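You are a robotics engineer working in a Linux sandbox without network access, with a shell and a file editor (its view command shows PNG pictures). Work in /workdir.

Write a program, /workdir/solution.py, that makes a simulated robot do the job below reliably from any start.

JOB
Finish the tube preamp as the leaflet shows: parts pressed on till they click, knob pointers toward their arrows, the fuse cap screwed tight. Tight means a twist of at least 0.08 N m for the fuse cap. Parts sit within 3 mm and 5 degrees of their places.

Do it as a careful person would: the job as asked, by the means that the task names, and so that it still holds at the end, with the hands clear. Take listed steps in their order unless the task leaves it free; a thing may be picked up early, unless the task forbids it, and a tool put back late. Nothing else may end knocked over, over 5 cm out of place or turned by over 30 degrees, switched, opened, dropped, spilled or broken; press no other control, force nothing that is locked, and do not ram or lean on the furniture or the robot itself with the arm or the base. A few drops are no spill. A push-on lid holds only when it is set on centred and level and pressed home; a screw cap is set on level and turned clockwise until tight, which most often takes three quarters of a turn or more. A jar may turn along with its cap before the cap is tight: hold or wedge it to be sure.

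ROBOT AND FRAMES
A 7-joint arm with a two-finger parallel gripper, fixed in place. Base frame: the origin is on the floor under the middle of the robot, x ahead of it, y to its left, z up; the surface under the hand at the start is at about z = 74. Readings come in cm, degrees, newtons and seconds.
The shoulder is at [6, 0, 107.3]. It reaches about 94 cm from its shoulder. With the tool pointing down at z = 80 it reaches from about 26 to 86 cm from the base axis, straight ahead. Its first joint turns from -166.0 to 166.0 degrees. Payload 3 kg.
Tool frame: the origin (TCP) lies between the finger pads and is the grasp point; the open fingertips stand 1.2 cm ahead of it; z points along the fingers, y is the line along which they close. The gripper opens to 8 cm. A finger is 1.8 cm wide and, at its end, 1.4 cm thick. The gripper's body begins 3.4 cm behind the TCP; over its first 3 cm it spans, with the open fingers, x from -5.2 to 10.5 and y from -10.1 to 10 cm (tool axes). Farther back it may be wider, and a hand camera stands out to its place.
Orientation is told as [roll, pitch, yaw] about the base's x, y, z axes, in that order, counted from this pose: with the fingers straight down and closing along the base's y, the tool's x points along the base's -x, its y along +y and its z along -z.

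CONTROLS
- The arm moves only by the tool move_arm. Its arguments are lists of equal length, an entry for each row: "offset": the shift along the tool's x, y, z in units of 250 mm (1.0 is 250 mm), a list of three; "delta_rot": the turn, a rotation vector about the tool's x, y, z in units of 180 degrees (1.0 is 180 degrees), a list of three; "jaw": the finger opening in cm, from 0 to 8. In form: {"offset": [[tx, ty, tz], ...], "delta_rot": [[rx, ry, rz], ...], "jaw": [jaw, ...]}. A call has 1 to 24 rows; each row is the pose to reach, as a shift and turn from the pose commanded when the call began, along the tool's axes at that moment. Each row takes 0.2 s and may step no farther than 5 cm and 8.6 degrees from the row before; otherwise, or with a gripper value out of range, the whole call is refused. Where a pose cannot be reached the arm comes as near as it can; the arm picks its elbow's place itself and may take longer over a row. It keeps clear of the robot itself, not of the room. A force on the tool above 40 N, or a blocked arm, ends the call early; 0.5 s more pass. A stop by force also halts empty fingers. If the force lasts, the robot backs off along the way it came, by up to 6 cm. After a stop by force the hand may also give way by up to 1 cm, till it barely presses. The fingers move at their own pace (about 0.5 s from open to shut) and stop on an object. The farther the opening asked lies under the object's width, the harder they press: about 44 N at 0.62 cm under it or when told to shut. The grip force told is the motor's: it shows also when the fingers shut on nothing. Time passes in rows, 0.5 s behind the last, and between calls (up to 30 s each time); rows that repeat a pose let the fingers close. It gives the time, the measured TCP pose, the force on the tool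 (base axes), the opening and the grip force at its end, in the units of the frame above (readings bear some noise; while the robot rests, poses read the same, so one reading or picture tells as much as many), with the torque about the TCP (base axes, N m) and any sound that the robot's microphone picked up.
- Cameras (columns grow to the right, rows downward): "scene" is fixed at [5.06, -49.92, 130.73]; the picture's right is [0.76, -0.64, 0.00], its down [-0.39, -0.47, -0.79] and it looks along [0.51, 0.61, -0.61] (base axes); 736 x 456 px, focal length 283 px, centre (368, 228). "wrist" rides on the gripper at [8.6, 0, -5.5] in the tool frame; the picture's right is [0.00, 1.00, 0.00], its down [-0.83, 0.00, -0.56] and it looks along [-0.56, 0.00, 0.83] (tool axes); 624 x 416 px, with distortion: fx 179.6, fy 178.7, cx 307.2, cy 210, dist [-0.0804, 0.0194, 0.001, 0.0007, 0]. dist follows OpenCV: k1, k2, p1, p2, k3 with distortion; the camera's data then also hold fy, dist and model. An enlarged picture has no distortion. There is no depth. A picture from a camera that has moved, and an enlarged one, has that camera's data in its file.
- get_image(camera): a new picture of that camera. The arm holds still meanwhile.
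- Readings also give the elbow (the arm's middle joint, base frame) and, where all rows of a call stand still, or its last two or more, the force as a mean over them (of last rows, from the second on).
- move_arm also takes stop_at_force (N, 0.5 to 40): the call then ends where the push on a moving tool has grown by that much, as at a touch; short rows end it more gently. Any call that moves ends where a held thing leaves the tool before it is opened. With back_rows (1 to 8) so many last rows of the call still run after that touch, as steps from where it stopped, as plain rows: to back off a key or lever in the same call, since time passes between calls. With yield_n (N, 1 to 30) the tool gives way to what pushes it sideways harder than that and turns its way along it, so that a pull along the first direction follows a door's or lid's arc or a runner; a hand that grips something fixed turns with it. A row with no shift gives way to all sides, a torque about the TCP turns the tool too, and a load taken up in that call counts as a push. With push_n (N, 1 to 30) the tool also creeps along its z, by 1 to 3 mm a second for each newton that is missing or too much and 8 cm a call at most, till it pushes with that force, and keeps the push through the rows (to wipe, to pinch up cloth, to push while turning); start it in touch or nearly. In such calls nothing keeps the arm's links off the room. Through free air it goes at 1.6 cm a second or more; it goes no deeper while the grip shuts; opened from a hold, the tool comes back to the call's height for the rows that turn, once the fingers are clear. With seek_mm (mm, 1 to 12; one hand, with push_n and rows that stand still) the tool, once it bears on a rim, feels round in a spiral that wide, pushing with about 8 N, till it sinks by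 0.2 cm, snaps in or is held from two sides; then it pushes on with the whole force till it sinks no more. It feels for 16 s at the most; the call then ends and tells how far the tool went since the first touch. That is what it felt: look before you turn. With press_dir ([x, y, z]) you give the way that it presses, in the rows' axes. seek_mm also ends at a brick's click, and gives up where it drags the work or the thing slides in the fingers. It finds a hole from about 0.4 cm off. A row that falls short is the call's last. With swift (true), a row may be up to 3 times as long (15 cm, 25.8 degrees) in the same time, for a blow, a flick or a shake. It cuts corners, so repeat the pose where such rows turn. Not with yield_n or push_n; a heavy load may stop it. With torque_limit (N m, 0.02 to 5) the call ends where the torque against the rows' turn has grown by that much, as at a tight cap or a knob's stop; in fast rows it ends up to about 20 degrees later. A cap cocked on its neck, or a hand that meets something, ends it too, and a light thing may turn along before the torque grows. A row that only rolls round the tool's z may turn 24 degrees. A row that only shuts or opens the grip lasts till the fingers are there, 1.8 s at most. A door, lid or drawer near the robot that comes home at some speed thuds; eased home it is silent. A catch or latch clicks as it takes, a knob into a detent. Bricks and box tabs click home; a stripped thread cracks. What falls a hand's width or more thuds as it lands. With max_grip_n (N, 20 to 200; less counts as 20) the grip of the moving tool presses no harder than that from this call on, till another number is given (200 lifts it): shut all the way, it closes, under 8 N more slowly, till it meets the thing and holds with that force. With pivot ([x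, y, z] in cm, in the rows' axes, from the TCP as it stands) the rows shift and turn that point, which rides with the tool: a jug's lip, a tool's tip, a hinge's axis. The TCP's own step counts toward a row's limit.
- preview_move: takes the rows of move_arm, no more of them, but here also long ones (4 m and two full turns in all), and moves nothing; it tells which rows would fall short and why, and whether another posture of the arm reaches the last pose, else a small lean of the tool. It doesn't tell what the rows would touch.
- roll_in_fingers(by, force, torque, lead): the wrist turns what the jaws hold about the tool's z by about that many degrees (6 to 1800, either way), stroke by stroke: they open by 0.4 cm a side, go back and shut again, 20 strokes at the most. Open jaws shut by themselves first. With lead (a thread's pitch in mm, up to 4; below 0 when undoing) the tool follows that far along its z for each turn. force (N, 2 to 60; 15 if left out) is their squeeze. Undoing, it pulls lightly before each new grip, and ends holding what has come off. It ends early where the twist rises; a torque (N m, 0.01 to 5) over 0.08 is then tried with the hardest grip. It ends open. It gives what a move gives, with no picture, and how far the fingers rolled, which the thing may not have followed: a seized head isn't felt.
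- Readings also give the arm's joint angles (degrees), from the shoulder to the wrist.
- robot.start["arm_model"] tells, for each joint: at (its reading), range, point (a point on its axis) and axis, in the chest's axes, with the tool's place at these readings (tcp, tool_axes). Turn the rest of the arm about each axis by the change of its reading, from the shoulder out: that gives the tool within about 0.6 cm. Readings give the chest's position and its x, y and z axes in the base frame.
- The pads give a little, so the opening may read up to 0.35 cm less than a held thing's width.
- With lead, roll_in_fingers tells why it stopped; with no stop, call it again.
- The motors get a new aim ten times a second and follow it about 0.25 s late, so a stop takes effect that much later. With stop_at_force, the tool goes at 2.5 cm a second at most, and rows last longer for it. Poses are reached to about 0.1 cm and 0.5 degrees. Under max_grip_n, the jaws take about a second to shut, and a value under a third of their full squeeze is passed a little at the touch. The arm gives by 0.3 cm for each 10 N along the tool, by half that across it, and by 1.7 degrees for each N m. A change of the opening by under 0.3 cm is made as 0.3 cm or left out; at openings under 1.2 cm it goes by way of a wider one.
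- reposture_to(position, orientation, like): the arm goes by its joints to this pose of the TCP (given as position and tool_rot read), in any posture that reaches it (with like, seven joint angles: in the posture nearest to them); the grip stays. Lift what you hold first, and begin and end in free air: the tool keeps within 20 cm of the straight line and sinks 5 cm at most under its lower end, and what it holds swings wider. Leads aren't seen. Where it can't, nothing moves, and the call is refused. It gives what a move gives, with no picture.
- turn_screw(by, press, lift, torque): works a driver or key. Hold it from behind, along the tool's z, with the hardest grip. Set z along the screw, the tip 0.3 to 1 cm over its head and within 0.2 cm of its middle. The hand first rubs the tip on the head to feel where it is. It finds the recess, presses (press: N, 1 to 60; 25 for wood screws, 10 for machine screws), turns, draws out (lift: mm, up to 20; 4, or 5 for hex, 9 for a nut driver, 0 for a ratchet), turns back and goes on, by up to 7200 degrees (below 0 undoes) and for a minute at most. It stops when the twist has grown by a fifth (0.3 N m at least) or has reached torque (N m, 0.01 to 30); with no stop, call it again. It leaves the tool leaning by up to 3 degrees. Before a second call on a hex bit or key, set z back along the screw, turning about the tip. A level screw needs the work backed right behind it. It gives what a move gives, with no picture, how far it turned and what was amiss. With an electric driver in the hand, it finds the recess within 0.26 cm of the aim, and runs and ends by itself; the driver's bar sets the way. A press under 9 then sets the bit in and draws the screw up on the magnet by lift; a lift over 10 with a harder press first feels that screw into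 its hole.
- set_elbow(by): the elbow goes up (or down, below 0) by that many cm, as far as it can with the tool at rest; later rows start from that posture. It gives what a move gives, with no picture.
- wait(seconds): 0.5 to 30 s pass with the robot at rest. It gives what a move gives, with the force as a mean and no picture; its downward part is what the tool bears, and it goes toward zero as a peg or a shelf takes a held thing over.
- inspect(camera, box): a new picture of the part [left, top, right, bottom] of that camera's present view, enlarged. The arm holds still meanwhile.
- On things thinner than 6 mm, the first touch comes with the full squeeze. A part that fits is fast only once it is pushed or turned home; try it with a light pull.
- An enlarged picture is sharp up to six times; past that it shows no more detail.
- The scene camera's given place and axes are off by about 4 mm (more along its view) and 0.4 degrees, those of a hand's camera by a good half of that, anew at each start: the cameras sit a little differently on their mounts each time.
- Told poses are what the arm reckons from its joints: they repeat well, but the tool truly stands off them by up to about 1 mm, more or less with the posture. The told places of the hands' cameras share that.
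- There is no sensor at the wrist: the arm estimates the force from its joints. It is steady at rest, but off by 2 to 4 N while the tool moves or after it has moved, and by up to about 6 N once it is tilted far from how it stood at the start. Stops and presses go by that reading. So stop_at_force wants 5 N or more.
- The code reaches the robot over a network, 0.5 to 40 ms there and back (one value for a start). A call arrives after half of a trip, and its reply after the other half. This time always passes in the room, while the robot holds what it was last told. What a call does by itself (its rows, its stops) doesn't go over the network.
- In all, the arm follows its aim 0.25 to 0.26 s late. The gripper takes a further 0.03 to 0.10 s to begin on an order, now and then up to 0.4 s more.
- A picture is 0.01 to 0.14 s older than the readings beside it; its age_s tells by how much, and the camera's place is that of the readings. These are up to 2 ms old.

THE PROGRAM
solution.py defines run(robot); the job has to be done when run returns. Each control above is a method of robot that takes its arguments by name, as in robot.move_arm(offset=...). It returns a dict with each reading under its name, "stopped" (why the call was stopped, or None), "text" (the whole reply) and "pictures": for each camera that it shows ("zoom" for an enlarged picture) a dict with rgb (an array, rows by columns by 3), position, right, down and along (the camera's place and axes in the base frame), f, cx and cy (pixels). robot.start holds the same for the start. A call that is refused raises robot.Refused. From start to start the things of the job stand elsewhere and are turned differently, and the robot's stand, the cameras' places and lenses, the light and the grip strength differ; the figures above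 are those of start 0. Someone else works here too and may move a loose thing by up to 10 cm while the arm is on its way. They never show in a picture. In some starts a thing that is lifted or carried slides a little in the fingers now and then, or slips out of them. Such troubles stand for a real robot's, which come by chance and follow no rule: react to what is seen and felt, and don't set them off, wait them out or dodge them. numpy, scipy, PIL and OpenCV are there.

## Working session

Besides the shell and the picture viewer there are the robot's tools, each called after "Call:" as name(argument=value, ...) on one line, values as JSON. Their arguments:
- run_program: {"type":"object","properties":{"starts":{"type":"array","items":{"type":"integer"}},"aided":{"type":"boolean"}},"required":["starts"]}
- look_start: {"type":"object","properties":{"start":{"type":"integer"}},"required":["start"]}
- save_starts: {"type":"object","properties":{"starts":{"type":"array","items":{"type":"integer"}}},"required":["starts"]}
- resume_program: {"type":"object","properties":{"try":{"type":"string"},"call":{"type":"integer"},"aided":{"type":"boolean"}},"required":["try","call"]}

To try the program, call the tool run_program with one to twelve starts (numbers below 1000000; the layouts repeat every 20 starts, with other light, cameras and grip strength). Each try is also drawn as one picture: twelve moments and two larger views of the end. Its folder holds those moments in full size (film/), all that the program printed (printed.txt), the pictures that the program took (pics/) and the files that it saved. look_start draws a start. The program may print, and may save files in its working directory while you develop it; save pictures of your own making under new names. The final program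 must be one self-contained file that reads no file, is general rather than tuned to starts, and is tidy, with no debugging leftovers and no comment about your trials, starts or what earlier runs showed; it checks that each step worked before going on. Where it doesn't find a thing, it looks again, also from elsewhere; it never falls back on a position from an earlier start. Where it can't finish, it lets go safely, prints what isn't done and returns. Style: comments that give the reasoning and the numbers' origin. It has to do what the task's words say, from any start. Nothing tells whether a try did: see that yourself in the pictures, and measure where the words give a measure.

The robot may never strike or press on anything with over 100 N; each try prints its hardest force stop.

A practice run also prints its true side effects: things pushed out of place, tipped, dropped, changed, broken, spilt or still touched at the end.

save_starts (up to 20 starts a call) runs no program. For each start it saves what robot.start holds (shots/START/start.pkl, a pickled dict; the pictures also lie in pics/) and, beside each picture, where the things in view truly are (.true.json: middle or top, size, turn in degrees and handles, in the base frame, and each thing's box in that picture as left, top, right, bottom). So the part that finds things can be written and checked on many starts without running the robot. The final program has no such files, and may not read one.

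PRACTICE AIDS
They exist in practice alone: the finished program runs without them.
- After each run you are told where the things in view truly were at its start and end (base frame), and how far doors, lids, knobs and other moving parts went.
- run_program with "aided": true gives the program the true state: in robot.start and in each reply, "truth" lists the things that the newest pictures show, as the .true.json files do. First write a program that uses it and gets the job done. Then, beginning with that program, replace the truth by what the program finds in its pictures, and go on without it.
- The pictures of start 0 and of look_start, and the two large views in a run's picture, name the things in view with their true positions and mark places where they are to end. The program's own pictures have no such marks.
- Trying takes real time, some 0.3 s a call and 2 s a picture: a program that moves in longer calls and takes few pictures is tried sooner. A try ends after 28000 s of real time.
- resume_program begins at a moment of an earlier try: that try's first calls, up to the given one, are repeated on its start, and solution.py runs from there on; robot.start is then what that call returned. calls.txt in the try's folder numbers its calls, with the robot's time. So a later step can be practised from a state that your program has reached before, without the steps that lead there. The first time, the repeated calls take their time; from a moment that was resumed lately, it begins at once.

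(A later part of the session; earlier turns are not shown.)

```bash
cd /workdir && cat src/40_finding.py src/50_arm.py
```

```text
# ---------------------------------------------------------------------------------------------
# Finding things of which the place is not known yet
# ---------------------------------------------------------------------------------------------

def features(tone):
    """Lightness and two hues. The hues count threefold: the light changes them least."""
    red, green, blue = np.moveaxis(np.asarray(tone, np.float32), -1, 0)
    return np.stack([(red + green + blue) / 3, 3 * (red - green), 3 * (green - blue)], -1)


def match_fixture(fixture, views, centre, span, step, yaws):
    """Correlates a fixture's painting with a plan view, within `span` of the centre pose.

    Returns the best pose and its normalised correlation; what no view shows adds nothing to it.
    """
    extent = np.hypot(*np.abs([patch[:2] for patch in fixture.patches]).max((0, 2)))
    inner, border = int(span / step), int(extent / step) + 1
    ticks = step * np.arange(-inner - border, inner + border + 1)
    tone, shown = plan_view(views, carry(centre, grid(ticks, ticks, [fixture.level])))
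    shown = shown.reshape(len(ticks), len(ticks), 1).astype(np.float32)
    plan = features(tone).reshape(len(ticks), len(ticks), 3) * shown
    cells = grid(ticks[inner:-inner], ticks[inner:-inner], [0]).reshape(2 * border + 1, -1, 3)

    def total(image, kernel):
        return cv2.matchTemplate(np.float32(image), np.float32(kernel), cv2.TM_CCORR)

    best = centre, -1.0
    for yaw in yaws:
        x, y, _ = np.moveaxis(cells @ spin(Z, yaw), -1, 0)
        painting = np.zeros(cells.shape)
        for (x0, x1), (y0, y1), colour in fixture.patches:
            painting[(x0 < x) & (x < x1) & (y0 < y) & (y < y1)] = colour
        mask = painting[..., :1] > 0
        painting = features(painting)
        painting = (painting - painting[mask[..., 0]].mean(0)) * mask
        count = np.maximum(total(shown, mask), 1)
        product, scatter = total(plan, painting), total((plan ** 2).sum(2), mask)
        for channel in range(3):
            level = total(plan[..., channel], mask)
            product -= level * total(shown, painting[..., channel]) / count
            scatter -= level ** 2 / count
        energy = (painting ** 2).sum()
        # The floor under the scatter keeps a blank place from matching by its grain.
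        score = product / np.sqrt(energy * np.maximum(scatter, 0.2 * energy))
        cell = np.unravel_index(score.argmax(), score.shape)
        if score[cell] > best[1]:
            place = step * (np.array([*cell, inner]) - inner)
            best = centre @ pose(spin(Z, yaw), place), float(score[cell])
    return best


class Spotter:
    """Scores many guesses of a part's place and axis at once, against several views."""

    def __init__(self, kind, views, solids, blur):
        self.kind, self.views, self.solids = kind, kind.prepared(views), solids
        tone, low, high = kind.paint or (None, 0, kind.height)
        body = grid([0], 0.55 * kind.radius_at(high) * np.arange(-1, 2), np.linspace(low, high, 4))
        # For every 10 degrees between the axis and the line of sight: 32 points of the outline
        # and 12 of the body, flattened to complex numbers (along the axis as it appears, across).
        places, tangents = [], []
        for turn in spin(Y, np.arange(0.01, 181, 10)):
            rows = kind.outline(kind.middle + 30 * turn @ Z)
            share = np.cumsum(rows[:, 7])
            rows = rows[np.searchsorted(share, (np.arange(32) + 0.5) / 32 * share[-1])]
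            flat = -turn @ X + 1j * Y
            places.append((np.vstack([rows[:, :3], body]) - kind.middle) @ flat)
            tangents.append(rows[:, 3:6] @ flat)
        self.places, self.tangents = np.complex64(places), np.complex64(tangents)
        self.edges, self.tints = [], []
        for view in self.views:
            pixels = max(blur * view.scale, 0.7)
            # An edge is told by its doubled angle, so that its two senses count alike.
            dx, dy = (cv2.Sobel(view.tone, cv2.CV_32F, *way) / 4 for way in ((1, 0), (0, 1)))
            doubled = -((dx + 1j * dy) ** 2).mean(2)
            doubled *= 1.5 * pixels / (np.abs(doubled) + view.faint ** 2)
            edges = cv2.GaussianBlur(np.float32(np.dstack([doubled.real, doubled.imag])), (0, 0), pixels)
            # Many edges close together count no more than a single clear one.
            self.edges.append(edges / np.maximum(length(edges), 1)[..., None])
            tint = view.tint(tone, kind.gloss) if tone else np.ones_like(view.tone[..., :1])
            self.tints.append(cv2.GaussianBlur(tint, (0, 0), pixels)[..., None])

    def shown(self, view, middles):
        shown = view.contains(view.project(middles))
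        fronts = middles[shown] + self.kind.radius * unit(view.eye - middles[shown])
        shown[shown] = view.shows(fronts, self.solids)
        return shown

    def tinted(self, middles):
        """How much of the part's tone the views show at these points."""
        shown = [self.shown(view, middles) for view in self.views]
        tints = [view.sample(view.project(middles), tint)[:, 0]
                 for view, tint in zip(self.views, self.tints)]
        return np.multiply(shown, tints).sum(0) / (np.sum(shown, 0) + 0.5)

    def score(self, middles, axes):
        total, count = np.zeros(len(middles)), np.zeros(len(middles))
        for view, edges, tint in zip(self.views, self.edges, self.tints):
            shown = self.shown(view, middles)
            middle, axis, sight = middles[shown], axes[shown], unit(view.eye - middles[shown])
            across = unit(np.cross(axis, sight))
            centre, along, side = (np.complex64(view.project(middle + way) @ (1, 1j))[:, None]
                                   for way in (0, np.cross(sight, across), across))
            along, side = along - centre, side - centre
            entry = np.rint(angle_of((axis * sight).sum(1)) / 10)
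            place, tangent = self.places[entry.astype(int)], self.tangents[entry.astype(int)]
            pixels = centre + place.real * along + place.imag * side
            pixels = np.stack([pixels.real, pixels.imag], -1)
            doubled = (tangent.real * along + tangent.imag * side) ** 2
            found = view.sample(pixels[:, :32], edges)
            agreement = found[..., 0] * doubled.real + found[..., 1] * doubled.imag
            agreement = (agreement / (np.abs(doubled) + 1e-6)).mean(1)
            tinted = view.sample(pixels[:, 32:], tint).mean((1, 2))
            total[shown] += np.sqrt(np.maximum(agreement, 0) * (0.1 + tinted))
            count[shown] += 1
        return (total / (count + 0.2)) ** 2  # by the roots, so that the views have to agree


def resting_poses(kind, places, solids):
    """Middles and axes of a part that stands, lies or leans at each of the places (x, y)."""
    def rise(tilt):
        return ((kind.middle - kind.skin) @ spin(Y, tilt)[2]).max()

    rests = [(Z, rise(0)), (Z, rise(0) - kind.pins[0]), (-Z, rise(180))]  # the second: in a rack
    for yaw in range(0, 360, 20):
        rests += [(spin(Z, yaw) @ spin(Y, tilt) @ Z, rise(tilt)) for tilt in (68, 90, 112)]
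        rests.append((spin(Z, yaw) @ X, rise(90) + 0.6))  # across a rim
    floor = floor_under(places, solids)
    middles = np.vstack([np.c_[places, floor + height] for _, height in rests])
    return middles, np.repeat([axis for axis, _ in rests], len(places), 0)


def floor_under(places, solids):
    """The height of the highest wide, level top at each place (x, y)."""
    floor = np.full(len(places), TABLE)
    for solid in solids:
        top = solid.frame[2, 3] + solid.half[2]
        if solid.frame[2, 2] > 0.999 and solid.half[:2].min() > 1.4 and not solid.is_round:
            under = solid.distance(np.c_[places, np.full(len(places), top)]) < 0.01
            floor[under] = np.maximum(floor[under], top)
    return floor


UPRIGHT = 0.98  # the cosine of 11 degrees, which is as far as fits of standing parts err
LOOSE = np.array([0.5, 0.5, 0.5, 10, 10, 10])  # the spread of a part that has been spotted
WIDE_REACHES, FINE_REACHES = (0.5, 0.35, 0.25, 0.15, 0.1, 0.07), (0.2, 0.12, 0.08, 0.05, 0.04)


def tint_of(kind, frame, views, solids):
    """How well (0 to 1) the views show a part's own tone on it; a middling value if it has none."""
    if kind.paint is None:
        return 0.7
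    tone, low, high = kind.paint
    body = carry(frame, np.vstack([ring(0, 0, height, 0.5 * kind.radius_at(high), count=6)[:, :3]
                                   for height in np.linspace(low, high, 5)]))
    tints = [view.sample(view.project(body), view.tint(tone, kind.gloss))
             [view.shows(body + kind.radius * unit(view.eye - body), solids)] for view in views]
    return float(np.vstack(tints).sum() / max(sum(map(len, tints)), 1))


def fit_part(kind, frame, views, solids, reaches=FINE_REACHES, spread=LOOSE):
    """Fits a part's outline; returns its pose and how sure (0 to 1) it is to be that part."""
    middle = point_of(frame, kind.middle)
    views = [view for view in kind.prepared(views) if view.contains(view.project(middle))]
    solids = [solid for solid in solids if solid.distance(middle) < 10]  # the views are steep
    if not views:
        return frame, 0.0
    frame, share = fit(kind, frame, views, spread, reaches, solids)
    return frame, share * min(0.5 + tint_of(kind, frame, views, solids), 1)


def read_pointer(frame, views):
    """An upright knob's pose, turned so that its y axis runs along its pointer.

    The pointer is where the top is palest. Its direction is then taken from its two long
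    edges alone, since an error of 0.03 in the knob's place would count as 3 degrees.
    """
    turned = frame @ pose(spin(Z, np.arange(0, 360, 4)))
    stripes = carry(turned, grid([0], (0.5, 0.65, 0.8), [POINTER.level]))
    tones = plan_view(views, stripes.reshape(-1, 3))[0]
    frame = turned[(tones.min(1) / (tones.max(1) + 0.1)).reshape(-1, 3).sum(1).argmax()]
    turns = []
    for view in views:
        stripe, share = fit(POINTER, frame, [view], (0.2, 0.01, 0.01, 0.01, 0.01, 20),
                            (0.1, 0.06, 0.04, 0.03, 0.02), about=frame @ pose(place=(0, 0.5, 2)))
        turns.append((turn_between(frame, stripe)[2], share + 1e-6))
    angles, shares = np.transpose(turns)
    return frame @ pose(spin(Z, np.average(angles, weights=shares ** 4)))


def read_ends(frame, views, solids):
    """The cap's pose with its ends the right way round, which its outline does not tell.

    The hole in its foot is about half as light as the face round it; its top is even.
    """
    flipped = frame @ pose(spin(X, 180), FUSE_CAP.height * Z)
    centre, rim = (ring(0, 0, 0, radius, count=12)[:, :3] for radius in (0.3, 0.87))

    def hollowness(frame):
        total = 0.0
        for view in views:
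            facing = unit(frame[:3, 3] - view.eye) @ frame[:3, 2]
            if facing > 0.15 and view.shows(carry(frame, centre), solids).all():
                inner, outer = (np.median(view.sample(view.project(carry(frame, points))))
                                for points in (centre, rim))
                total += facing * (0.85 - inner / outer)
        return total

    return max(frame, flipped, key=hollowness)


def fit_standing(kind, frame, views, solids):
    """Fits a part that stands at a known height."""
    spread = np.array([0.4, 0.4, 0.01, 0.01, 0.01, 0.01])
    frame, sure = fit_part(kind, frame, views, solids, (0.3, *FINE_REACHES), spread)
    return read_pointer(frame, views) if kind.pointer else frame, sure


def fits_in(kind, frame, solids):
    """Whether a part could be at a pose: its axis may not run into any solid. The lowest 1.5 of
    an upright one don't count, since it may stand in a hole."""
    heights = np.linspace(1.5 if frame[2, 2] > UPRIGHT else 0.8, kind.height - 0.5, 8)
    return clearance(solids, carry(frame, heights[:, None] * Z), 1) > 0.2 * kind.radius


def spot_parts(kind, views, centre, span, solids, count, apart):
    """Poses of parts of a kind within `span` of a point, and how sure each is; the best first.

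    Resting poses on a grid are scored against blurred edges, and `count` of the best, at least
    `apart` from each other or turned differently, are then fitted.
    """
    step = min(0.5, kind.radius, span / 7)
    places = grid(*[np.arange(at - span, at + span, step) for at in centre[:2]])
    places = places[length(places - centre[:2]) < span]
    spotter = Spotter(kind, views, solids, 0.4 * step)
    floor = floor_under(places, solids)
    lying, standing = (np.c_[places, floor + up] for up in (kind.radius + 0.3, kind.height / 2))
    free = clearance(solids, lying[:, None], 1) > 0.3 * kind.radius
    places = places[free & (np.maximum(spotter.tinted(lying), spotter.tinted(standing)) > 0.1)]
    if len(places) == 0:
        return []
    middles, axes = resting_poses(kind, places, solids)
    chunks = np.array_split(np.arange(len(middles)), len(middles) // 20000 + 1)
    scores = np.concatenate([spotter.score(middles[chunk], axes[chunk]) for chunk in chunks])
    found, rest = [], np.argsort(-scores)
    while len(rest) and len(found) < count:
        middle, axis = middles[rest[0]], axes[rest[0]]
        frame = pose(swing(Z, axis), middle - axis * kind.height / 2)
        found.append(fit_part(kind, frame, views, solids, (0.25, 0.15, 0.1, 0.07)))
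        rest = rest[(length(middles[rest] - middle) > apart) | (length(axes[rest] - axis) > apart / 2)]
    return sorted(found, key=lambda spotted: -spotted[1])


def pin_down(kind, views, centre, span, solids):
    """Poses that a part near a point may have in close views, and how sure each is.

    A spotted pose may be end for end, or shifted along the axis from one ring to the next,
    so those are tried too.
    """
    fits = []
    for frame, _ in spot_parts(kind, views, centre, span, solids, 30, 0.6)[:3]:
        for flip, shift in grid((0, 180), (-0.5, 0, 0.5)):
            change = pose(spin(X, flip), kind.middle + shift * Z) @ pose(place=-kind.middle)
            fits.append(fit_part(kind, frame @ change, views, solids))
    return [(frame, sure) for frame, sure in fits if fits_in(kind, frame, solids)]


def at_rest(kind, frame, solids):
    """A fitted pose, tidied by what is known of a part that rests on something.

    One that nearly stands on an end does so, and one whose ends are within a fit's error of lying
    flat lies flat. One that lies gets a level y axis, so that grips counted from it close
    level. None is sunk into the floor, which is where fits err most.
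    """
    def sunk(frame):
        skin = carry(frame, kind.skin)
        return (floor_under(skin[:, :2], solids) - skin[:, 2]).max()

    def turned(rotation):
        return pose(rotation, point_of(frame, kind.middle) - rotation @ kind.middle)

    axis, ends = frame[:3, 2], np.array([0 * Z, kind.height * Z])
    if abs(axis[2]) > UPRIGHT:
        tidy = turned(swing(axis, np.sign(axis[2]) * Z) @ frame[:3, :3])
        return shifted(tidy, Z * sunk(tidy)) if abs(sunk(tidy)) < 0.3 else tidy
    heading = spin(Z, bearing_of(axis))
    flat = turned(heading @ spin(Y, 90 + kind.taper))
    flat = shifted(flat, Z * sunk(flat))
    if length(carry(flat, ends) - carry(frame, ends)).max() < 0.3:
        return flat
    tidy = turned(heading @ spin(Y, angle_of(axis[2])))
    return shifted(tidy, Z * sunk(tidy)) if 0 < sunk(tidy) < 0.3 else tidy
# ---------------------------------------------------------------------------------------------
# The robot
# ---------------------------------------------------------------------------------------------

class Trouble(Exception):
    """A step went wrong in a way that another attempt may mend."""


OPEN = 8.0
FORCE_STEP = 10  # a touch; the force reading wanders by up to 4 N either way while moving

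# The hand in the tool frame: its body, a box on one side, the camera and its bracket on the
# other, then the wrist with its handle.
HAND = [box((-2.3, 2.3), (-10.2, 10.2), (-6, -3.4)), box((-3.2, 3.2), (-10.2, 10.2), (-11, -6)),
        box((-5.2, -2.3), (-1.7, 1.7), (-8.2, -4.3)), box((7.3, 10.7), (-1.6, 1.6), (-8.3, -5)),
        box((2.5, 8), (-1.6, 1.6), (-9.6, -7.2)),
        post(0, 0, 5, (-30, -11)), box((-3, 3), (-9, 0), (-16, -11))]
HAND_SKIN = [solid.skin(spacing) for solid, spacing in zip(HAND, (1, 1.6, 1, 1, 1.6, 2.5, 2))]
FOREARM_RADIUS = 8


# One finger, from its pad outward; it thickens toward the hand.
FINGER = [box((-0.9, 0.9), (0, thick), z)
          for thick, z in ((1.45, (-0.6, 1.2)), (2.05, (-1.5, -0.6)), (2.6, (-3.4, -1.5)))]
FINGER_SKIN = [solid.skin(spacing) for solid, spacing in zip(FINGER, (0.45, 0.7, 0.9))]


def fingers(opening):
    return [solid.at(pose(spin(Z, side)) @ pose(place=Y * opening / 2))
            for solid in FINGER for side in (0, 180)]


def room_for(skins, tools, solids, enough):
    """The clearance of point clouds that ride on the tool, at each of its poses."""
    return np.min([clearance(solids, carry(tools, skin), enough) for skin in skins], 0)


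class Kinematics:
    """The arm's model, to tell ahead which poses it reaches and by which way."""

    def __init__(self, start):
        model = start["arm_model"]
        chest = pose(np.transpose(start["chest axes"]), start["chest position"])
        self.zero = np.array(model["at"], float)
        self.low, self.high = np.array(model["range"], float).T + [[4], [-4]]
        # Straighter than 36, the elbow no longer adds to the reach. Bent, it keeps a reserve,
        # since near the shoulder it has to bend further as the hand rises.
        self.low[3], self.high[3] = 36, self.high[3] - 4
        self.low[5] = 12  # in line with the forearm, the wrist flips over
        self.points = carry(chest, np.array(model["point"]))
        self.axes = unit(np.array(model["axis"]) @ chest[:3, :3].T)
        tool_axes = Rotation.from_matrix(np.transpose(model["tool_axes"])).as_matrix()
        self.tool = chest @ pose(tool_axes, model["tcp"])
        self.shoulder = self.points[0]

    def forward(self, joints):
        """For rows of joint angles: the tool's poses, and each joint's place and axis."""
        chain, points, axes = pose(), [], []
        for point, axis, angle in zip(self.points, self.axes, (joints - self.zero).T):
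            rotation = spin(axis, angle)
            chain = chain @ pose(rotation, point - rotation @ point)
            points.append(point_of(chain, point))
            axes.append(chain[:, :3, :3] @ axis)
        return chain @ self.tool, np.stack(points, 1), np.stack(axes, 1)

    def bearing(self, places):
        return bearing_of(places - self.shoulder)

    def solve(self, tools, joints=None):
        """Joint angles for tool poses, by damped least squares; and which are reached."""
        if joints is None:  # the elbow up, the arm toward the goal, the hand turned to suit
            joints = np.tile([0.0, 20, 0, 110, 0, 50, 0], (len(tools), 1))
            yaw = np.degrees(np.arctan2(-tools[:, 1, 0] - tools[:, 0, 1],
                                        tools[:, 1, 1] - tools[:, 0, 0]))
            middle = (self.low[6] + self.high[6]) / 2
            joints[:, 0] = self.bearing(tools[:, :3, 3])
            joints[:, 6] = middle + wrap(joints[:, 0] - yaw - middle)
        joints = np.clip(np.broadcast_to(joints, (len(tools), 7)), self.low, self.high)
        lever = 20  # cm of shift that count as much as a radian
        for _ in range(40):
            now, points, axes = self.forward(joints)
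            turn = Rotation.from_matrix(tools[:, :3, :3] @ now[:, :3, :3].transpose(0, 2, 1))
            error = np.c_[tools[:, :3, 3] - now[:, :3, 3], lever * turn.as_rotvec()]
            if length(error).max() < 0.01:
                break
            effect = np.dstack([np.cross(axes, now[:, None, :3, 3] - points), lever * axes])
            for _ in range(2):  # the second time without the joints that ran into a limit
                damped = effect.transpose(0, 2, 1) @ effect + np.eye(6)
                step = np.degrees(effect @ np.linalg.solve(damped, error[..., None]))[..., 0]
                effect[np.where(step < 0, joints <= self.low, joints >= self.high)] = 0
            step /= np.maximum(1, np.abs(step).max(1, keepdims=True) / 15)
            joints = np.clip(joints + step, self.low, self.high)
        return joints, length(error) < 0.05

    def ease(self, joints):
        """How far the joint nearest to a limit is from it."""
        return np.minimum(joints - self.low, self.high - joints).min(-1)

    def forearm_room(self, joints, solids):
        points = self.forward(joints)[1]
        bones = points[:, 4:5] + np.linspace(0, 1, 5)[:, None] * (points[:, 3:4] - points[:, 4:5])
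        return clearance(solids, bones, 2 * FOREARM_RADIUS) - FOREARM_RADIUS


def straight_line(start, end, step, turn_step=6):
    """Poses from one pose (left out) to another, no farther apart than the steps."""
    way, turn = end[:3, 3] - start[:3, 3], turn_between(start, end)
    count = int(max(length(way) / step, length(turn) / turn_step)) + 1
    share = np.arange(1, count + 1) / count
    return pose(start[:3, :3] @ spin(turn, share), start[:3, 3] + share[:, None] * way)


class Arm:
    """The robot's controls in terms of poses, and its latest readings."""

    def __init__(self, robot):
        self.robot = robot
        self.model = Kinematics(robot.start)
        self.sounds = []
        self.pops = []  # the tool's pose and opening whenever a catch was heard to let go
        self.note(robot.start)
        self.jaw, self.home = OPEN, (self.tool, self.joints)
        self.mount, self.light = np.zeros(6), np.ones(3)
        self.optics = robot.start["pictures"]["wrist"]
        axes = np.transpose([self.optics[name] for name in ("right", "down", "along")])
        self.lens = np.linalg.inv(self.tool) @ pose(axes, self.optics["position"])

    def note(self, reply):
        rotation = Rotation.from_euler("xyz", reply["tool_rot"], degrees=True).as_matrix()
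        self.tool = pose(rotation @ DOWN, reply["position"])
        self.joints = np.array(reply["joint angles"], float)
        self.width, self.stopped = reply["gripper_width"], reply["stopped"]
        self.force = np.array(reply.get("mean force", reply["force"]))
        self.sounds.append(str(reply.get("heard", "")))
        if "pop" in self.sounds[-1]:
            self.pops.append((self.tool, self.width))

    def heard(self, sound, since):
        return any(sound in sounds for sounds in self.sounds[since:])

    def rows(self, tools):
        """Tool poses as the rows of a call.

        They are told from the measured pose, while the arm counts them from the commanded one,
        so each call also takes out the error that the one before has left.
        """
        offsets = (tools[:, :3, 3] - self.tool[:3, 3]) @ self.tool[:3, :3]
        return dict(offset=(offsets / 25).tolist(), jaw=[float(self.jaw)] * len(tools),
                    delta_rot=(turn_between(self.tool, tools) / 180).tolist())

    def follow(self, tools, **options):
        """Runs through tool poses; returns False where a call was stopped or fell short."""
        # 20 rows of 7 degrees stay under the half turn that a rotation vector can tell.
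        for rows in np.array_split(tools, -(-len(tools) // 20)):
            lead_in = straight_line(self.tool, rows[0], 4.5, 8)
            if len(lead_in) > 3:
                return False
            self.note(self.robot.move_arm(**self.rows(np.vstack([lead_in, rows[1:]])), **options))
            if self.stopped:
                return False
        return True

    def move(self, goal, step=1.5, **options):
        return self.follow(straight_line(self.tool, goal, step), **options)

    def stay(self, rows, **options):
        self.follow(np.tile(self.tool, (rows, 1, 1)), **options)

    def set_jaw(self, opening, **options):
        self.jaw = min(opening, OPEN)
        self.stay(3, **options)

    def misses(self, goal, distance, angle):
        return (length(goal[:3, 3] - self.tool[:3, 3]) > distance
                or length(turn_between(self.tool, goal)) > angle)

    def settle(self, goal):
        """Moves to a pose and trims away what the joints' friction leaves, about 0.1 cm."""
        for _ in range(4):
            if not self.move(goal) or not self.misses(goal, 0.06, 0.4):
                return

    def feel_to(self, goal):
        """Moves slowly, ready to stop at a touch; returns whether it got there."""
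        for _ in range(2):  # a stop that the noise has caused does not come twice in a row
            if self.move(goal, 0.5, stop_at_force=FORCE_STEP):
                break
        return not self.misses(goal, 0.3, 2)

    def reposture(self, goal, joints):
        """Goes to a pose by the joints; returns False where the arm refuses."""
        angles = Rotation.from_matrix(goal[:3, :3] @ DOWN).as_euler("xyz", degrees=True)
        try:
            self.note(self.robot.reposture_to(position=goal[:3, 3].tolist(),
                                              orientation=angles.tolist(), like=joints.tolist()))
        except self.robot.Refused:
            return False
        return True

    def look(self, point, radius):
        """An enlarged wrist picture of what lies within `radius` of a point."""
        self.stay(1)  # a picture may be 0.14 s old, so the arm has to be at rest
        optics = self.optics
        height, width = optics["rgb"].shape[:2]
        seen = point_of(np.linalg.inv(self.tool @ self.lens), point)
        depth = max(seen[2], 1)
        spread = (seen[:2] ** 2).sum() / depth ** 2
        bent = seen[:2] / depth * (1 + optics["dist"][0] * spread + optics["dist"][1] * spread ** 2)
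        # Enlarging more than six times shows no more.
        half = np.clip(optics["f"] * radius / depth, height / 12, height / 2)
        half = half * np.array([width / height, 1])
        middle = np.clip(optics["f"] * bent + (optics["cx"], optics["cy"]),
                         half, (width, height) - half)
        corners = np.rint(np.r_[middle - half, middle + half]).astype(int)
        reply = self.robot.inspect(camera="wrist", box=corners.tolist())
        hand = [solid.at(self.tool) for solid in fingers(self.width) + HAND[:1]]
        return View(reply["pictures"]["zoom"], self.mount, hand, self.light)
```

```bash
cd /workdir && cat src/60_planning.py
```

```text
# ---------------------------------------------------------------------------------------------
# Planning
# ---------------------------------------------------------------------------------------------

@dataclass(eq=False)
class Part:
    kind: Kind
    frame: np.ndarray  # where it was last seen
    lost: bool = False  # it has to be looked for before it is taken
    confirmed: bool = False  # a close look has just shown that it has not moved
    socket: tuple = None  # where it is installed

    @property
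    def middle(self):
        return point_of(self.frame, self.kind.middle)

    @property
    def solids(self):
        return [solid.at(self.frame) for solid in self.kind.solids]

    @property
    def upright(self):
        return self.frame[2, 2] > UPRIGHT


class World:
    """Where the fixtures and the parts are, and what the hand holds."""

    def __init__(self):
        self.fixtures, self.parts = {}, []
        self.held = self.grip = self.in_hand = None  # a part, and its pose in the tool frame
        self.blanks = []  # where a part seemed to be, but could not be had

    def place(self, fixture, frame):
        """Notes a fixture's pose; what is installed on the chassis goes with it."""
        for part in self.parts:
            if fixture is CHASSIS and part.socket:
                part.frame = frame @ np.linalg.inv(self.fixtures[CHASSIS]) @ part.frame
        self.fixtures[fixture] = frame

    def solids(self, *without):
        """All that is known to be about, the bench top first; not what the hand holds."""
        parts = [part for part in self.parts if not part.lost and part not in (*without, self.held)]
        return ([solid.at(frame) for shape, frame in self.fixtures.items() for solid in shape.solids]
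                + [solid for part in parts for solid in part.solids])

    def on_deck(self):
        """What may hide the chassis's marks: its power transformer, and the parts on it."""
        return [POWER_TRANSFORMER.at(self.fixtures[CHASSIS]),
                *[solid for part in self.parts if part.socket for solid in part.solids]]

    def loose(self, kind=None):
        return [part for part in self.parts if part.socket is None and kind in (None, part.kind)]

    def installed(self, kind, socket):
        return next((part for part in self.parts
                     if part.kind is kind and part.socket == socket), None)

    def seat(self, socket, height):
        """The pose of a part whose foot is that high over the deck, at a socket."""
        return self.fixtures[CHASSIS] @ pose(place=(*socket, DECK + height))


TRAVEL_ROOM = 2.5  # kept from everything while the arm moves fast
HOVER = 7.0  # the hand comes down on a part, or with one, from this far above
# The room wanted at a grip, since fits are good to about 0.1 and poses to half a degree: for
# the fingers, for the hand's body, and between the open fingers and the part itself.
FINGER_ROOM, HAND_ROOM, JAW_ROOM = 0.1, 0.3, 0.25
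AMPLE = 0.35  # more room than this beyond what is wanted is of no more use


@dataclass
class Grip:
    taking: np.ndarray  # the tool's pose as it closes
    pose: np.ndarray  # the tool in the part's frame, once the fingers have set the part straight
    width: float  # of the part between the fingers
    opening: float
    room: float  # beyond what is wanted
    merit: float

    @property
    def lean(self):
        """The angle between the fingers and the part's axis; 0 is from its top."""
        return tilt_of(self.pose)


@dataclass
class Move:
    """How to take a part, and the pose that it is to be brought to, at a socket or not."""
    part: Part
    grip: Grip
    goal: np.ndarray
    socket: tuple


def way_out(tools):
    """As nearly up as the tool can go without its fingers moving toward the part."""
    closing = tools[..., :3, 1]
    return unit(Z - closing[..., 2:] * closing)


def tilt_of(tools):
    return angle_of(-tools[..., 2, 2])


def finger_room(tools, openings, solids):
    sides = pose(spin(Z, [0, 180]))[:, None] @ pose(place=np.reshape(openings, (-1, 1)) * Y / 2)
    return room_for(FINGER_SKIN, tools @ sides, solids, 1).min(0)


def grip_poses(roll, turn, lean, skew, hold, short, aside):
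    """Tool poses in a part's frame.

    The tool is turned about the part's axis, leans from it, and is rolled about its own z: by 0
    or 180 to close across the part, by 90 or 270 to close on its ends, and by `skew` more. Its
    grasp point stays `short` of the axis and `aside` from it, at the height `hold`.
    """
    rotation = spin(Z, turn) @ spin(Y, -lean) @ DOWN @ spin(Z, roll + skew)
    return pose(rotation, hold[:, None] * Z) @ pose(place=aside[:, None] * X - short[:, None] * Z)


class Planner:
    def __init__(self, arm, world):
        self.arm, self.model, self.world = arm, arm.model, world
        self.dice = np.random.default_rng(0)

    def riders(self):
        """Point clouds of all that moves with the tool."""
        skins = HAND_SKIN + [np.vstack([solid.skin(1) for solid in fingers(self.arm.width)])]
        if self.world.held:
            skins.append(carry(self.world.in_hand, self.world.held.kind.skin))
        return skins

    def route(self, goal, joints):
        """Up, across and down to a pose, as low as is clear; or None.

        The way across is straight in the joints, so that the wrist turns the way it can.
        """
        model, solids, riders = self.model, self.world.solids(), self.riders()
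        step = 2 if self.world.held else 4  # a part that slips out is not to be flung far
        for rise in (0, 3, 6, 10, 15, 21):
            ends = np.array([self.arm.tool, goal])
            ends[:, 2, 3] = ends[:, 2, 3].max() + rise
            postures, reached = model.solve(ends, np.array([self.arm.joints, joints]))
            ends[~reached] = model.forward(postures)[0][~reached]  # as near as the arm gets
            for count in range(2, 200):
                angles = np.linspace(*postures, count)
                across = model.forward(angles)[0]
                across[:, 2, 3] = np.maximum(across[:, 2, 3], ends[:, 2, 3].min())
                if (length(np.diff(across[:, :3, 3], axis=0)).max() < step
                        and length(turn_between(across[:-1], across[1:])).max() < 7):
                    break
            across[-1] = ends[1]
            if (room_for(riders, across, solids, TRAVEL_ROOM).min() >= TRAVEL_ROOM
                    and model.forearm_room(angles, solids).min() > 0):
                return ends[0], across[1:], postures[1]
        return None

    def viewpoints(self, points, distance, count, without=None, avoid=()):
        """Tool poses, with their joints, that show the points from `count` different sides."""
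        target, solids = points.mean(0), self.world.solids()
        # The camera sees from 12 degrees before the tool's z to the fingers, at 55 behind it.
        margin = np.degrees(np.arctan(length(points - target).max() / distance))
        sights = np.linspace(min(margin - 8, 22), max(50 - margin, 22), 3)
        tilt, yaw, sight, away = grid((0, 15, 30), np.arange(0, 360, 30), sights,
                                      distance * np.array([1, 1.3])).T
        rotations = spin(Z, self.model.bearing(target)) @ spin(Y, -tilt) @ spin(Z, yaw) @ DOWN
        ways = (rotations @ spin(Y, -sight))[:, :, 2]
        eyes = target - away[:, None] * ways
        tools = pose(rotations, eyes - rotations @ self.arm.lens[:3, 3])
        joints, good = self.model.solve(tools)
        good &= room_for(self.riders(), tools, solids, 2) >= 2
        good &= (self.model.ease(joints) > 2) & (ways[:, 2] < -0.6)
        hidden = np.zeros((len(eyes), len(points)), bool)
        for solid in self.world.solids(without):
            hidden |= solid.hides(np.tile(points, (len(eyes), 1)),
                                  np.repeat(eyes, len(points), 0)).reshape(hidden.shape)
        merit = (-3 * hidden.mean(1) - 2 * ways[:, 2] - away / distance - tilt / 200
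                 - np.abs(joints - self.arm.joints).max(1) / 900)
        # A lost part may stand anywhere, so the hand had better keep above its height.
        tallest = max((part.kind.height for part in self.world.parts if part.lost), default=0)
        merit += room_for(self.riders(), shifted(tools, -tallest * Z), solids, 0.5)
        chosen, taken = [], [unit(target - eye) for eye in avoid]
        while len(chosen) < count and good.any():
            # Two lines of sight tell the depth well from about 40 degrees apart.
            apart = np.min([np.full(len(ways), 0.7)] + [length(ways - way) for way in taken], 0)
            best = np.argmax(np.where(good, merit + 2 * apart, -np.inf))
            chosen.append((tools[best], joints[best]))
            taken.append(ways[best])
            good[best] = False
        return sorted(chosen, key=lambda view: abs(view[1][6] - self.arm.joints[6]))

    def judge(self, tools, widths, openings, solids):
        """For tool poses at which a grip closes or opens: the room to spare, and a merit."""
        rooms = [np.full(len(tools), AMPLE)]
        for raised in (tools, shifted(tools, 3 * way_out(tools))):
            rooms += [finger_room(raised, gap, solids) - FINGER_ROOM for gap in (widths, openings)]
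            rooms.append((room_for(HAND_SKIN, raised, solids, 1.5) - HAND_ROOM) / 2)
        room, merit = np.min(rooms, 0), -tilt_of(tools) / 100
        # The joints take long to work out, so that is left out for the hopeless poses.
        hopeful = room > min(room.max(), 0) - 0.6
        joints, _ = self.model.solve(tools[hopeful])
        reached = self.model.forward(joints)[0]
        miss = (length(reached[:, :3, 3] - tools[hopeful, :3, 3])
                + length(turn_between(reached, tools[hopeful])) / 3)
        ease = np.minimum(self.model.ease(joints), 30)
        room[hopeful] = np.min([room[hopeful], np.where(miss > 0.05, -0.3 - miss / 3, ease / 15),
                                self.model.forearm_room(joints, solids) / 3], 0)
        merit[hopeful] += ease / 40
        room[~hopeful] -= 1
        return room, merit + 6 * room

    def grips(self, part, roll, values, solids):
        """Grips for rows of (turn, lean, skew, hold, short, aside, gap); the best first."""
        kind, by_ends = part.kind, roll % 180 != 0
        turn, lean, skew, hold, short, aside, gap = values.T
        tools = part.frame @ grip_poses(roll, turn, lean, skew, hold, short, aside)
        straight = np.full_like(lean, 90) if by_ends else lean
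        # But for the pointer of a standing knob, a part is alike all round its axis.
        poses = grip_poses(roll, turn * (kind.pointer and part.upright), straight, 0 * skew,
                           hold, short, aside)
        widths = np.full_like(gap, kind.height if by_ends else kind.width)
        openings = np.minimum(np.maximum(widths, 2 * kind.radius) + gap, OPEN)
        room, merit = self.judge(tools, widths, openings, solids)
        own = np.minimum(finger_room(tools, openings, part.solids) - JAW_ROOM,
                         room_for(HAND_SKIN[:3], tools, part.solids, 1) - HAND_ROOM)
        # Shallow and crooked grips are the less sure, and a grip on the ends than one across.
        merit += (6 * np.minimum(own - room, 0) + np.minimum(own, 0.5) - 1.2 * short ** 2
                  - (skew / 25) ** 2 - ((lean - straight) / 12) ** 2 - np.abs(aside)
                  - (0.5 if by_ends else 0.4 * np.abs(hold - kind.holds[0])))
        return [(Grip(tools[k], poses[k], widths[k], openings[k], min(room[k], own[k]), merit[k]),
                 values[k]) for k in np.argsort(-merit)]

    def top_grips(self, part, leans, solids):
        turns = np.arange(0, 360, 7.5 if part.kind.pointer else 15)
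        values = grid(turns, leans, [0], part.kind.holds, [0], [0], (0.7, 1.4, 2.4))
        return [grip for grip, _ in self.grips(part, 0, values, solids)]

    def climb(self, part, roll, low, high, solids):
        """The best grip between bounds, by drawing values ever closer round the best so far."""
        low, high = np.array(low, float), np.array(high, float)
        best = self.grips(part, roll, self.dice.uniform(low, high, (400, 7)), solids)[:10]
        for spread in (0.2, 0.14, 0.1, 0.07, 0.04):
            values = np.repeat([values for _, values in best], 10, 0)
            values = np.clip(self.dice.normal(values, spread * (high - low)), low, high)
            best = sorted(best + self.grips(part, roll, values, solids),
                          key=lambda found: -found[0].merit)[:10]
        return best[0][0]

    def standing_grip(self, part, leans, solids):
        """A grip to stand up a lying part with: the hand leans over its top, by an angle between
        the two `leans`, with the camera on that side.

        The part's x axis points down, so a turn of 0 comes from above.
        """
        kind = part.kind
        highest = min(max(kind.holds), kind.height - 0.1)
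        return self.climb(part, 180, (-40, leans[0], 0, min(kind.holds), 0.2, 0, 0.6),
                          (40, leans[1], 0, highest, kind.short, 0, 2), solids)

    def shifting_grips(self, part, solids):
        """Grips to lay down elsewhere a part that lies or is upside down; the best first."""
        kind, slope = part.kind, angle_of(part.frame[2, 2])
        turn, spans = 40, [np.clip([slope - 40, slope + 40], 35, 150)]
        if slope > 150:  # the hand takes the quarter turn partly before, partly after
            turn, spans = 180, [(116, 122), (122, 128), (135, 150)]
        grips = [self.climb(part, roll, (-turn, low, -30, 0.2 * kind.height, 0.2, 0, 0.6),
                            (turn, high, 30, 0.8 * kind.height, kind.short, 0, 2), solids)
                 for roll in (0, 180) for low, high in spans]
        if kind.height < OPEN - 1:
            grips += [self.climb(part, roll, (-turn, 75, -15, kind.height / 2, 0.2, -0.55, 0.6),
                                 (turn, 105, 15, kind.height / 2, kind.short, 0.55, 2), solids)
                      for roll in (90, 270)]
        return sorted(grips, key=lambda grip: -grip.merit)

    def on_mat(self, places):
        """Whether places are well on the mat, against which glass shows best."""
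        mat = box(*MAT, (-50, 50)).at(self.world.fixtures[BENCH])
        return mat.distance(places) < -2.5

    def rests(self, part, upright):
        """Poses of a part that stands, or lies, on the bench with room around it."""
        places = grid(*[np.arange(*bounds, 2) for bounds in WORK_AREA], [0])
        places = carry(self.world.fixtures[BENCH], places)
        room = clearance(self.world.solids(part)[1:], places[:, None] + Z, 10)  # not the bench top
        # The hand gets at a place from all sides between 34 and 70 from the shoulder.
        off_reach = np.abs(length((places - self.model.shoulder)[:, :2]) - 52)
        cost = (off_reach / 8 + np.maximum(off_reach - 18, 0) + length(places - part.middle) / 25
                - room - 4 * self.on_mat(places))
        chosen = []
        for index in np.argsort(cost):
            if room[index] > 4.5 and all(length(places[index] - other) > 5 for other in chosen):
                chosen.append(places[index])
        rotation = spin(Y, 0 if upright else 90 + part.kind.taper)
        turned = spin(Z, np.arange(0, 360, 20)) @ rotation
        offsets = turned @ part.kind.middle * (1, 1, 0) + Z * (part.kind.skin @ rotation[2]).min()
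        return pose(turned, np.reshape(chosen[:9], (-1, 1, 3)) - offsets).reshape(-1, 4, 4)

    def perches(self, part):
        """Poses of a part that stands near the chassis's edge, beyond which the hand can hang."""
        places = carry(self.world.fixtures[CHASSIS], np.array(PERCHES))
        free = clearance(self.world.solids(part), places[:, None] + 2 * Z, 2) > 1.7
        return pose(spin(Z, np.arange(0, 360, 10)), places[free, None]).reshape(-1, 4, 4)

    def seats(self, part, socket):
        """Poses of a part at home in a socket; a knob's pointer has to face the back."""
        turns = spin(Z, [0] if part.kind.pointer else np.arange(0, 360, 10))
        return self.world.seat(socket, part.kind.home) @ pose(turns)

    def unseen(self, tools, sockets):
        """The share of each socket's near side that is hidden from the camera at a tool pose."""
        eyes, solids = point_of(tools, self.arm.lens[:3, 3]), self.world.on_deck()
        sides = sockets + 1.5 * spin(Z, bearing_of(eyes - sockets) + [[-60], [0], [60]]) @ X
        return np.any([[solid.hides(side, eyes) for side in sides] for solid in solids], 0).mean(0)

    def best_move(self, part, grips, slack, goals, socket=None):
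        """The best pair of one of the grips and one of the goals, or None."""
        kind, solids = part.kind, self.world.solids(part)
        grips = [grip for grip in grips if grip.room >= -slack]
        if not grips or len(goals) == 0:
            return None
        appeal = 0.8 * self.on_mat(goals[:, :3, 3])
        if goals[0, 2, 2] < 0.9:  # it is laid down so as to be stood up next, even if it rolls
            lean = 90 if kind.squat else 65
            stand = goals @ grip_poses(180, *np.c_[0, lean, 0, kind.holds[0], kind.short, 0].T)
            appeal += 2 * np.min([self.judge(shifted(stand, aside * goals[:, :3, 1]), kind.width,
                                             kind.width + 2, solids)[1] for aside in (-1.5, 1.5)], 0)
        # Grips that differ only in how they come at the part are alike at the goal.
        distinct = {}
        for grip in grips:
            distinct.setdefault(((np.round(grip.pose, 3) + 0.0).tobytes(), grip.opening), grip)
        grips = list(distinct.values())[:max(8, 1500 // len(goals))]
        jaws = np.repeat([(grip.width, grip.opening) for grip in grips], len(goals), 0)
        tools = np.vstack([goals @ grip.pose for grip in grips])
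        room, merit = self.judge(tools, *jaws.T, solids)
        if kind is SHIELD:  # it may have to be centred by sight
            merit -= 1.5 * self.unseen(tools, np.tile(goals[:, :3, 3], (len(grips), 1)))
        merit = merit.reshape(len(grips), -1) + appeal + [[grip.merit] for grip in grips]
        best = np.where(room >= -slack, merit.ravel(), -np.inf).argmax()
        if room[best] < -slack:
            return None
        return Move(part, grips[best // len(goals)], goals[best % len(goals)], socket)

    def goal_of_held(self, socket):
        """Where to bring the held part as it now lies in the fingers: a socket, or the bench."""
        world, part = self.world, self.world.held
        grip = replace(world.grip, pose=np.linalg.inv(world.in_hand), room=AMPLE)
        choices = ([self.seats(part, socket)] if socket else
                   [self.rests(part, True), self.rests(part, False)])
        for slack in (0.1, 0.4):
            for goals in choices:
                if move := self.best_move(part, [grip], slack, goals):
                    return move.goal
        raise Trouble(f"there is no room for the hand with the {part.kind.name}")

    def upright_move(self, part, socket, slack, solids):
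        """Pressing is surest along the fingers, so a part that can only be had with them leaning
        far is first set down nearer. A fuse needs no pressing and would hardly stand."""
        any_lean = (0, -10, 10, -20, 20, -30, 30)
        choices = [((0,), socket, 0), ((-8, 8), socket, 0), ((-15, 15), socket, 0),
                   ((-22, -15, -8, 0, 8, 15, 22), socket, 0.1)] if socket else []
        choices.append((any_lean, socket if part.kind is FUSE else None, slack))
        for leans, goal, leeway in choices:
            goals = self.seats(part, goal) if goal else self.rests(part, True)
            if move := self.best_move(part, self.top_grips(part, leans, solids), leeway, goals, goal):
                return move
        return None

    def standing_move(self, part, socket, solids):
        """With less lean than 61 the camera meets the bench as the part is taken, and with more
        than 66 the hand does as it is stood there. Squat parts need more, so they are stood up
        higher when their turn has come: on the chassis, the fuse best in its holder."""
        if not part.kind.squat:
            grip = self.standing_grip(part, (61, 66), solids)
            return self.best_move(part, [grip], -0.1, self.rests(part, True))
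        if not socket:
            return None
        grips = [self.standing_grip(part, (lean, lean + 3), solids) for lean in (70, 78, 83, 88)]
        slack = 0.1 if part.kind is FUSE else -0.1  # the fingertips have to skim the ground for it
        return (part.kind is FUSE and self.best_move(part, grips, slack, self.seats(part, socket), socket)
                or self.best_move(part, grips, slack, self.perches(part)))

    def own_move(self, part, socket, slack, solids):
        """The move of a part that gets it farthest toward its socket, or just out of the way."""
        if part.upright:
            return self.upright_move(part, socket, slack, solids)
        return (self.standing_move(part, socket, solids) or self.best_move(
            part, self.shifting_grips(part, solids), slack, self.rests(part, False)))

    def next_move(self, part, socket):
        """The part's own move; or that of a loose neighbour, if the grip is much better then."""
        solids, others = self.world.solids(part), [p for p in self.world.loose() if p is not part]
        move = self.own_move(part, socket, 0.3, solids)
        if move and move.grip.room > 0.12:
            return move
        freer = self.own_move(part, socket, 0.3, self.world.solids(part, *others))
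        if freer and (move is None or freer.grip.room > move.grip.room + 0.1):
            grip = freer.grip
            rooms = [self.judge(grip.taking[None], grip.width, grip.opening, self.world.solids(
                part, *[p for p in others if p is not other]))[0][0] for other in others]
            for index in np.argsort(rooms):
                other = others[index]
                if rooms[index] < grip.room - 0.05 and not other.lost:
                    if aside := self.own_move(other, None, 0, self.world.solids(other)):
                        return aside
        return move
```

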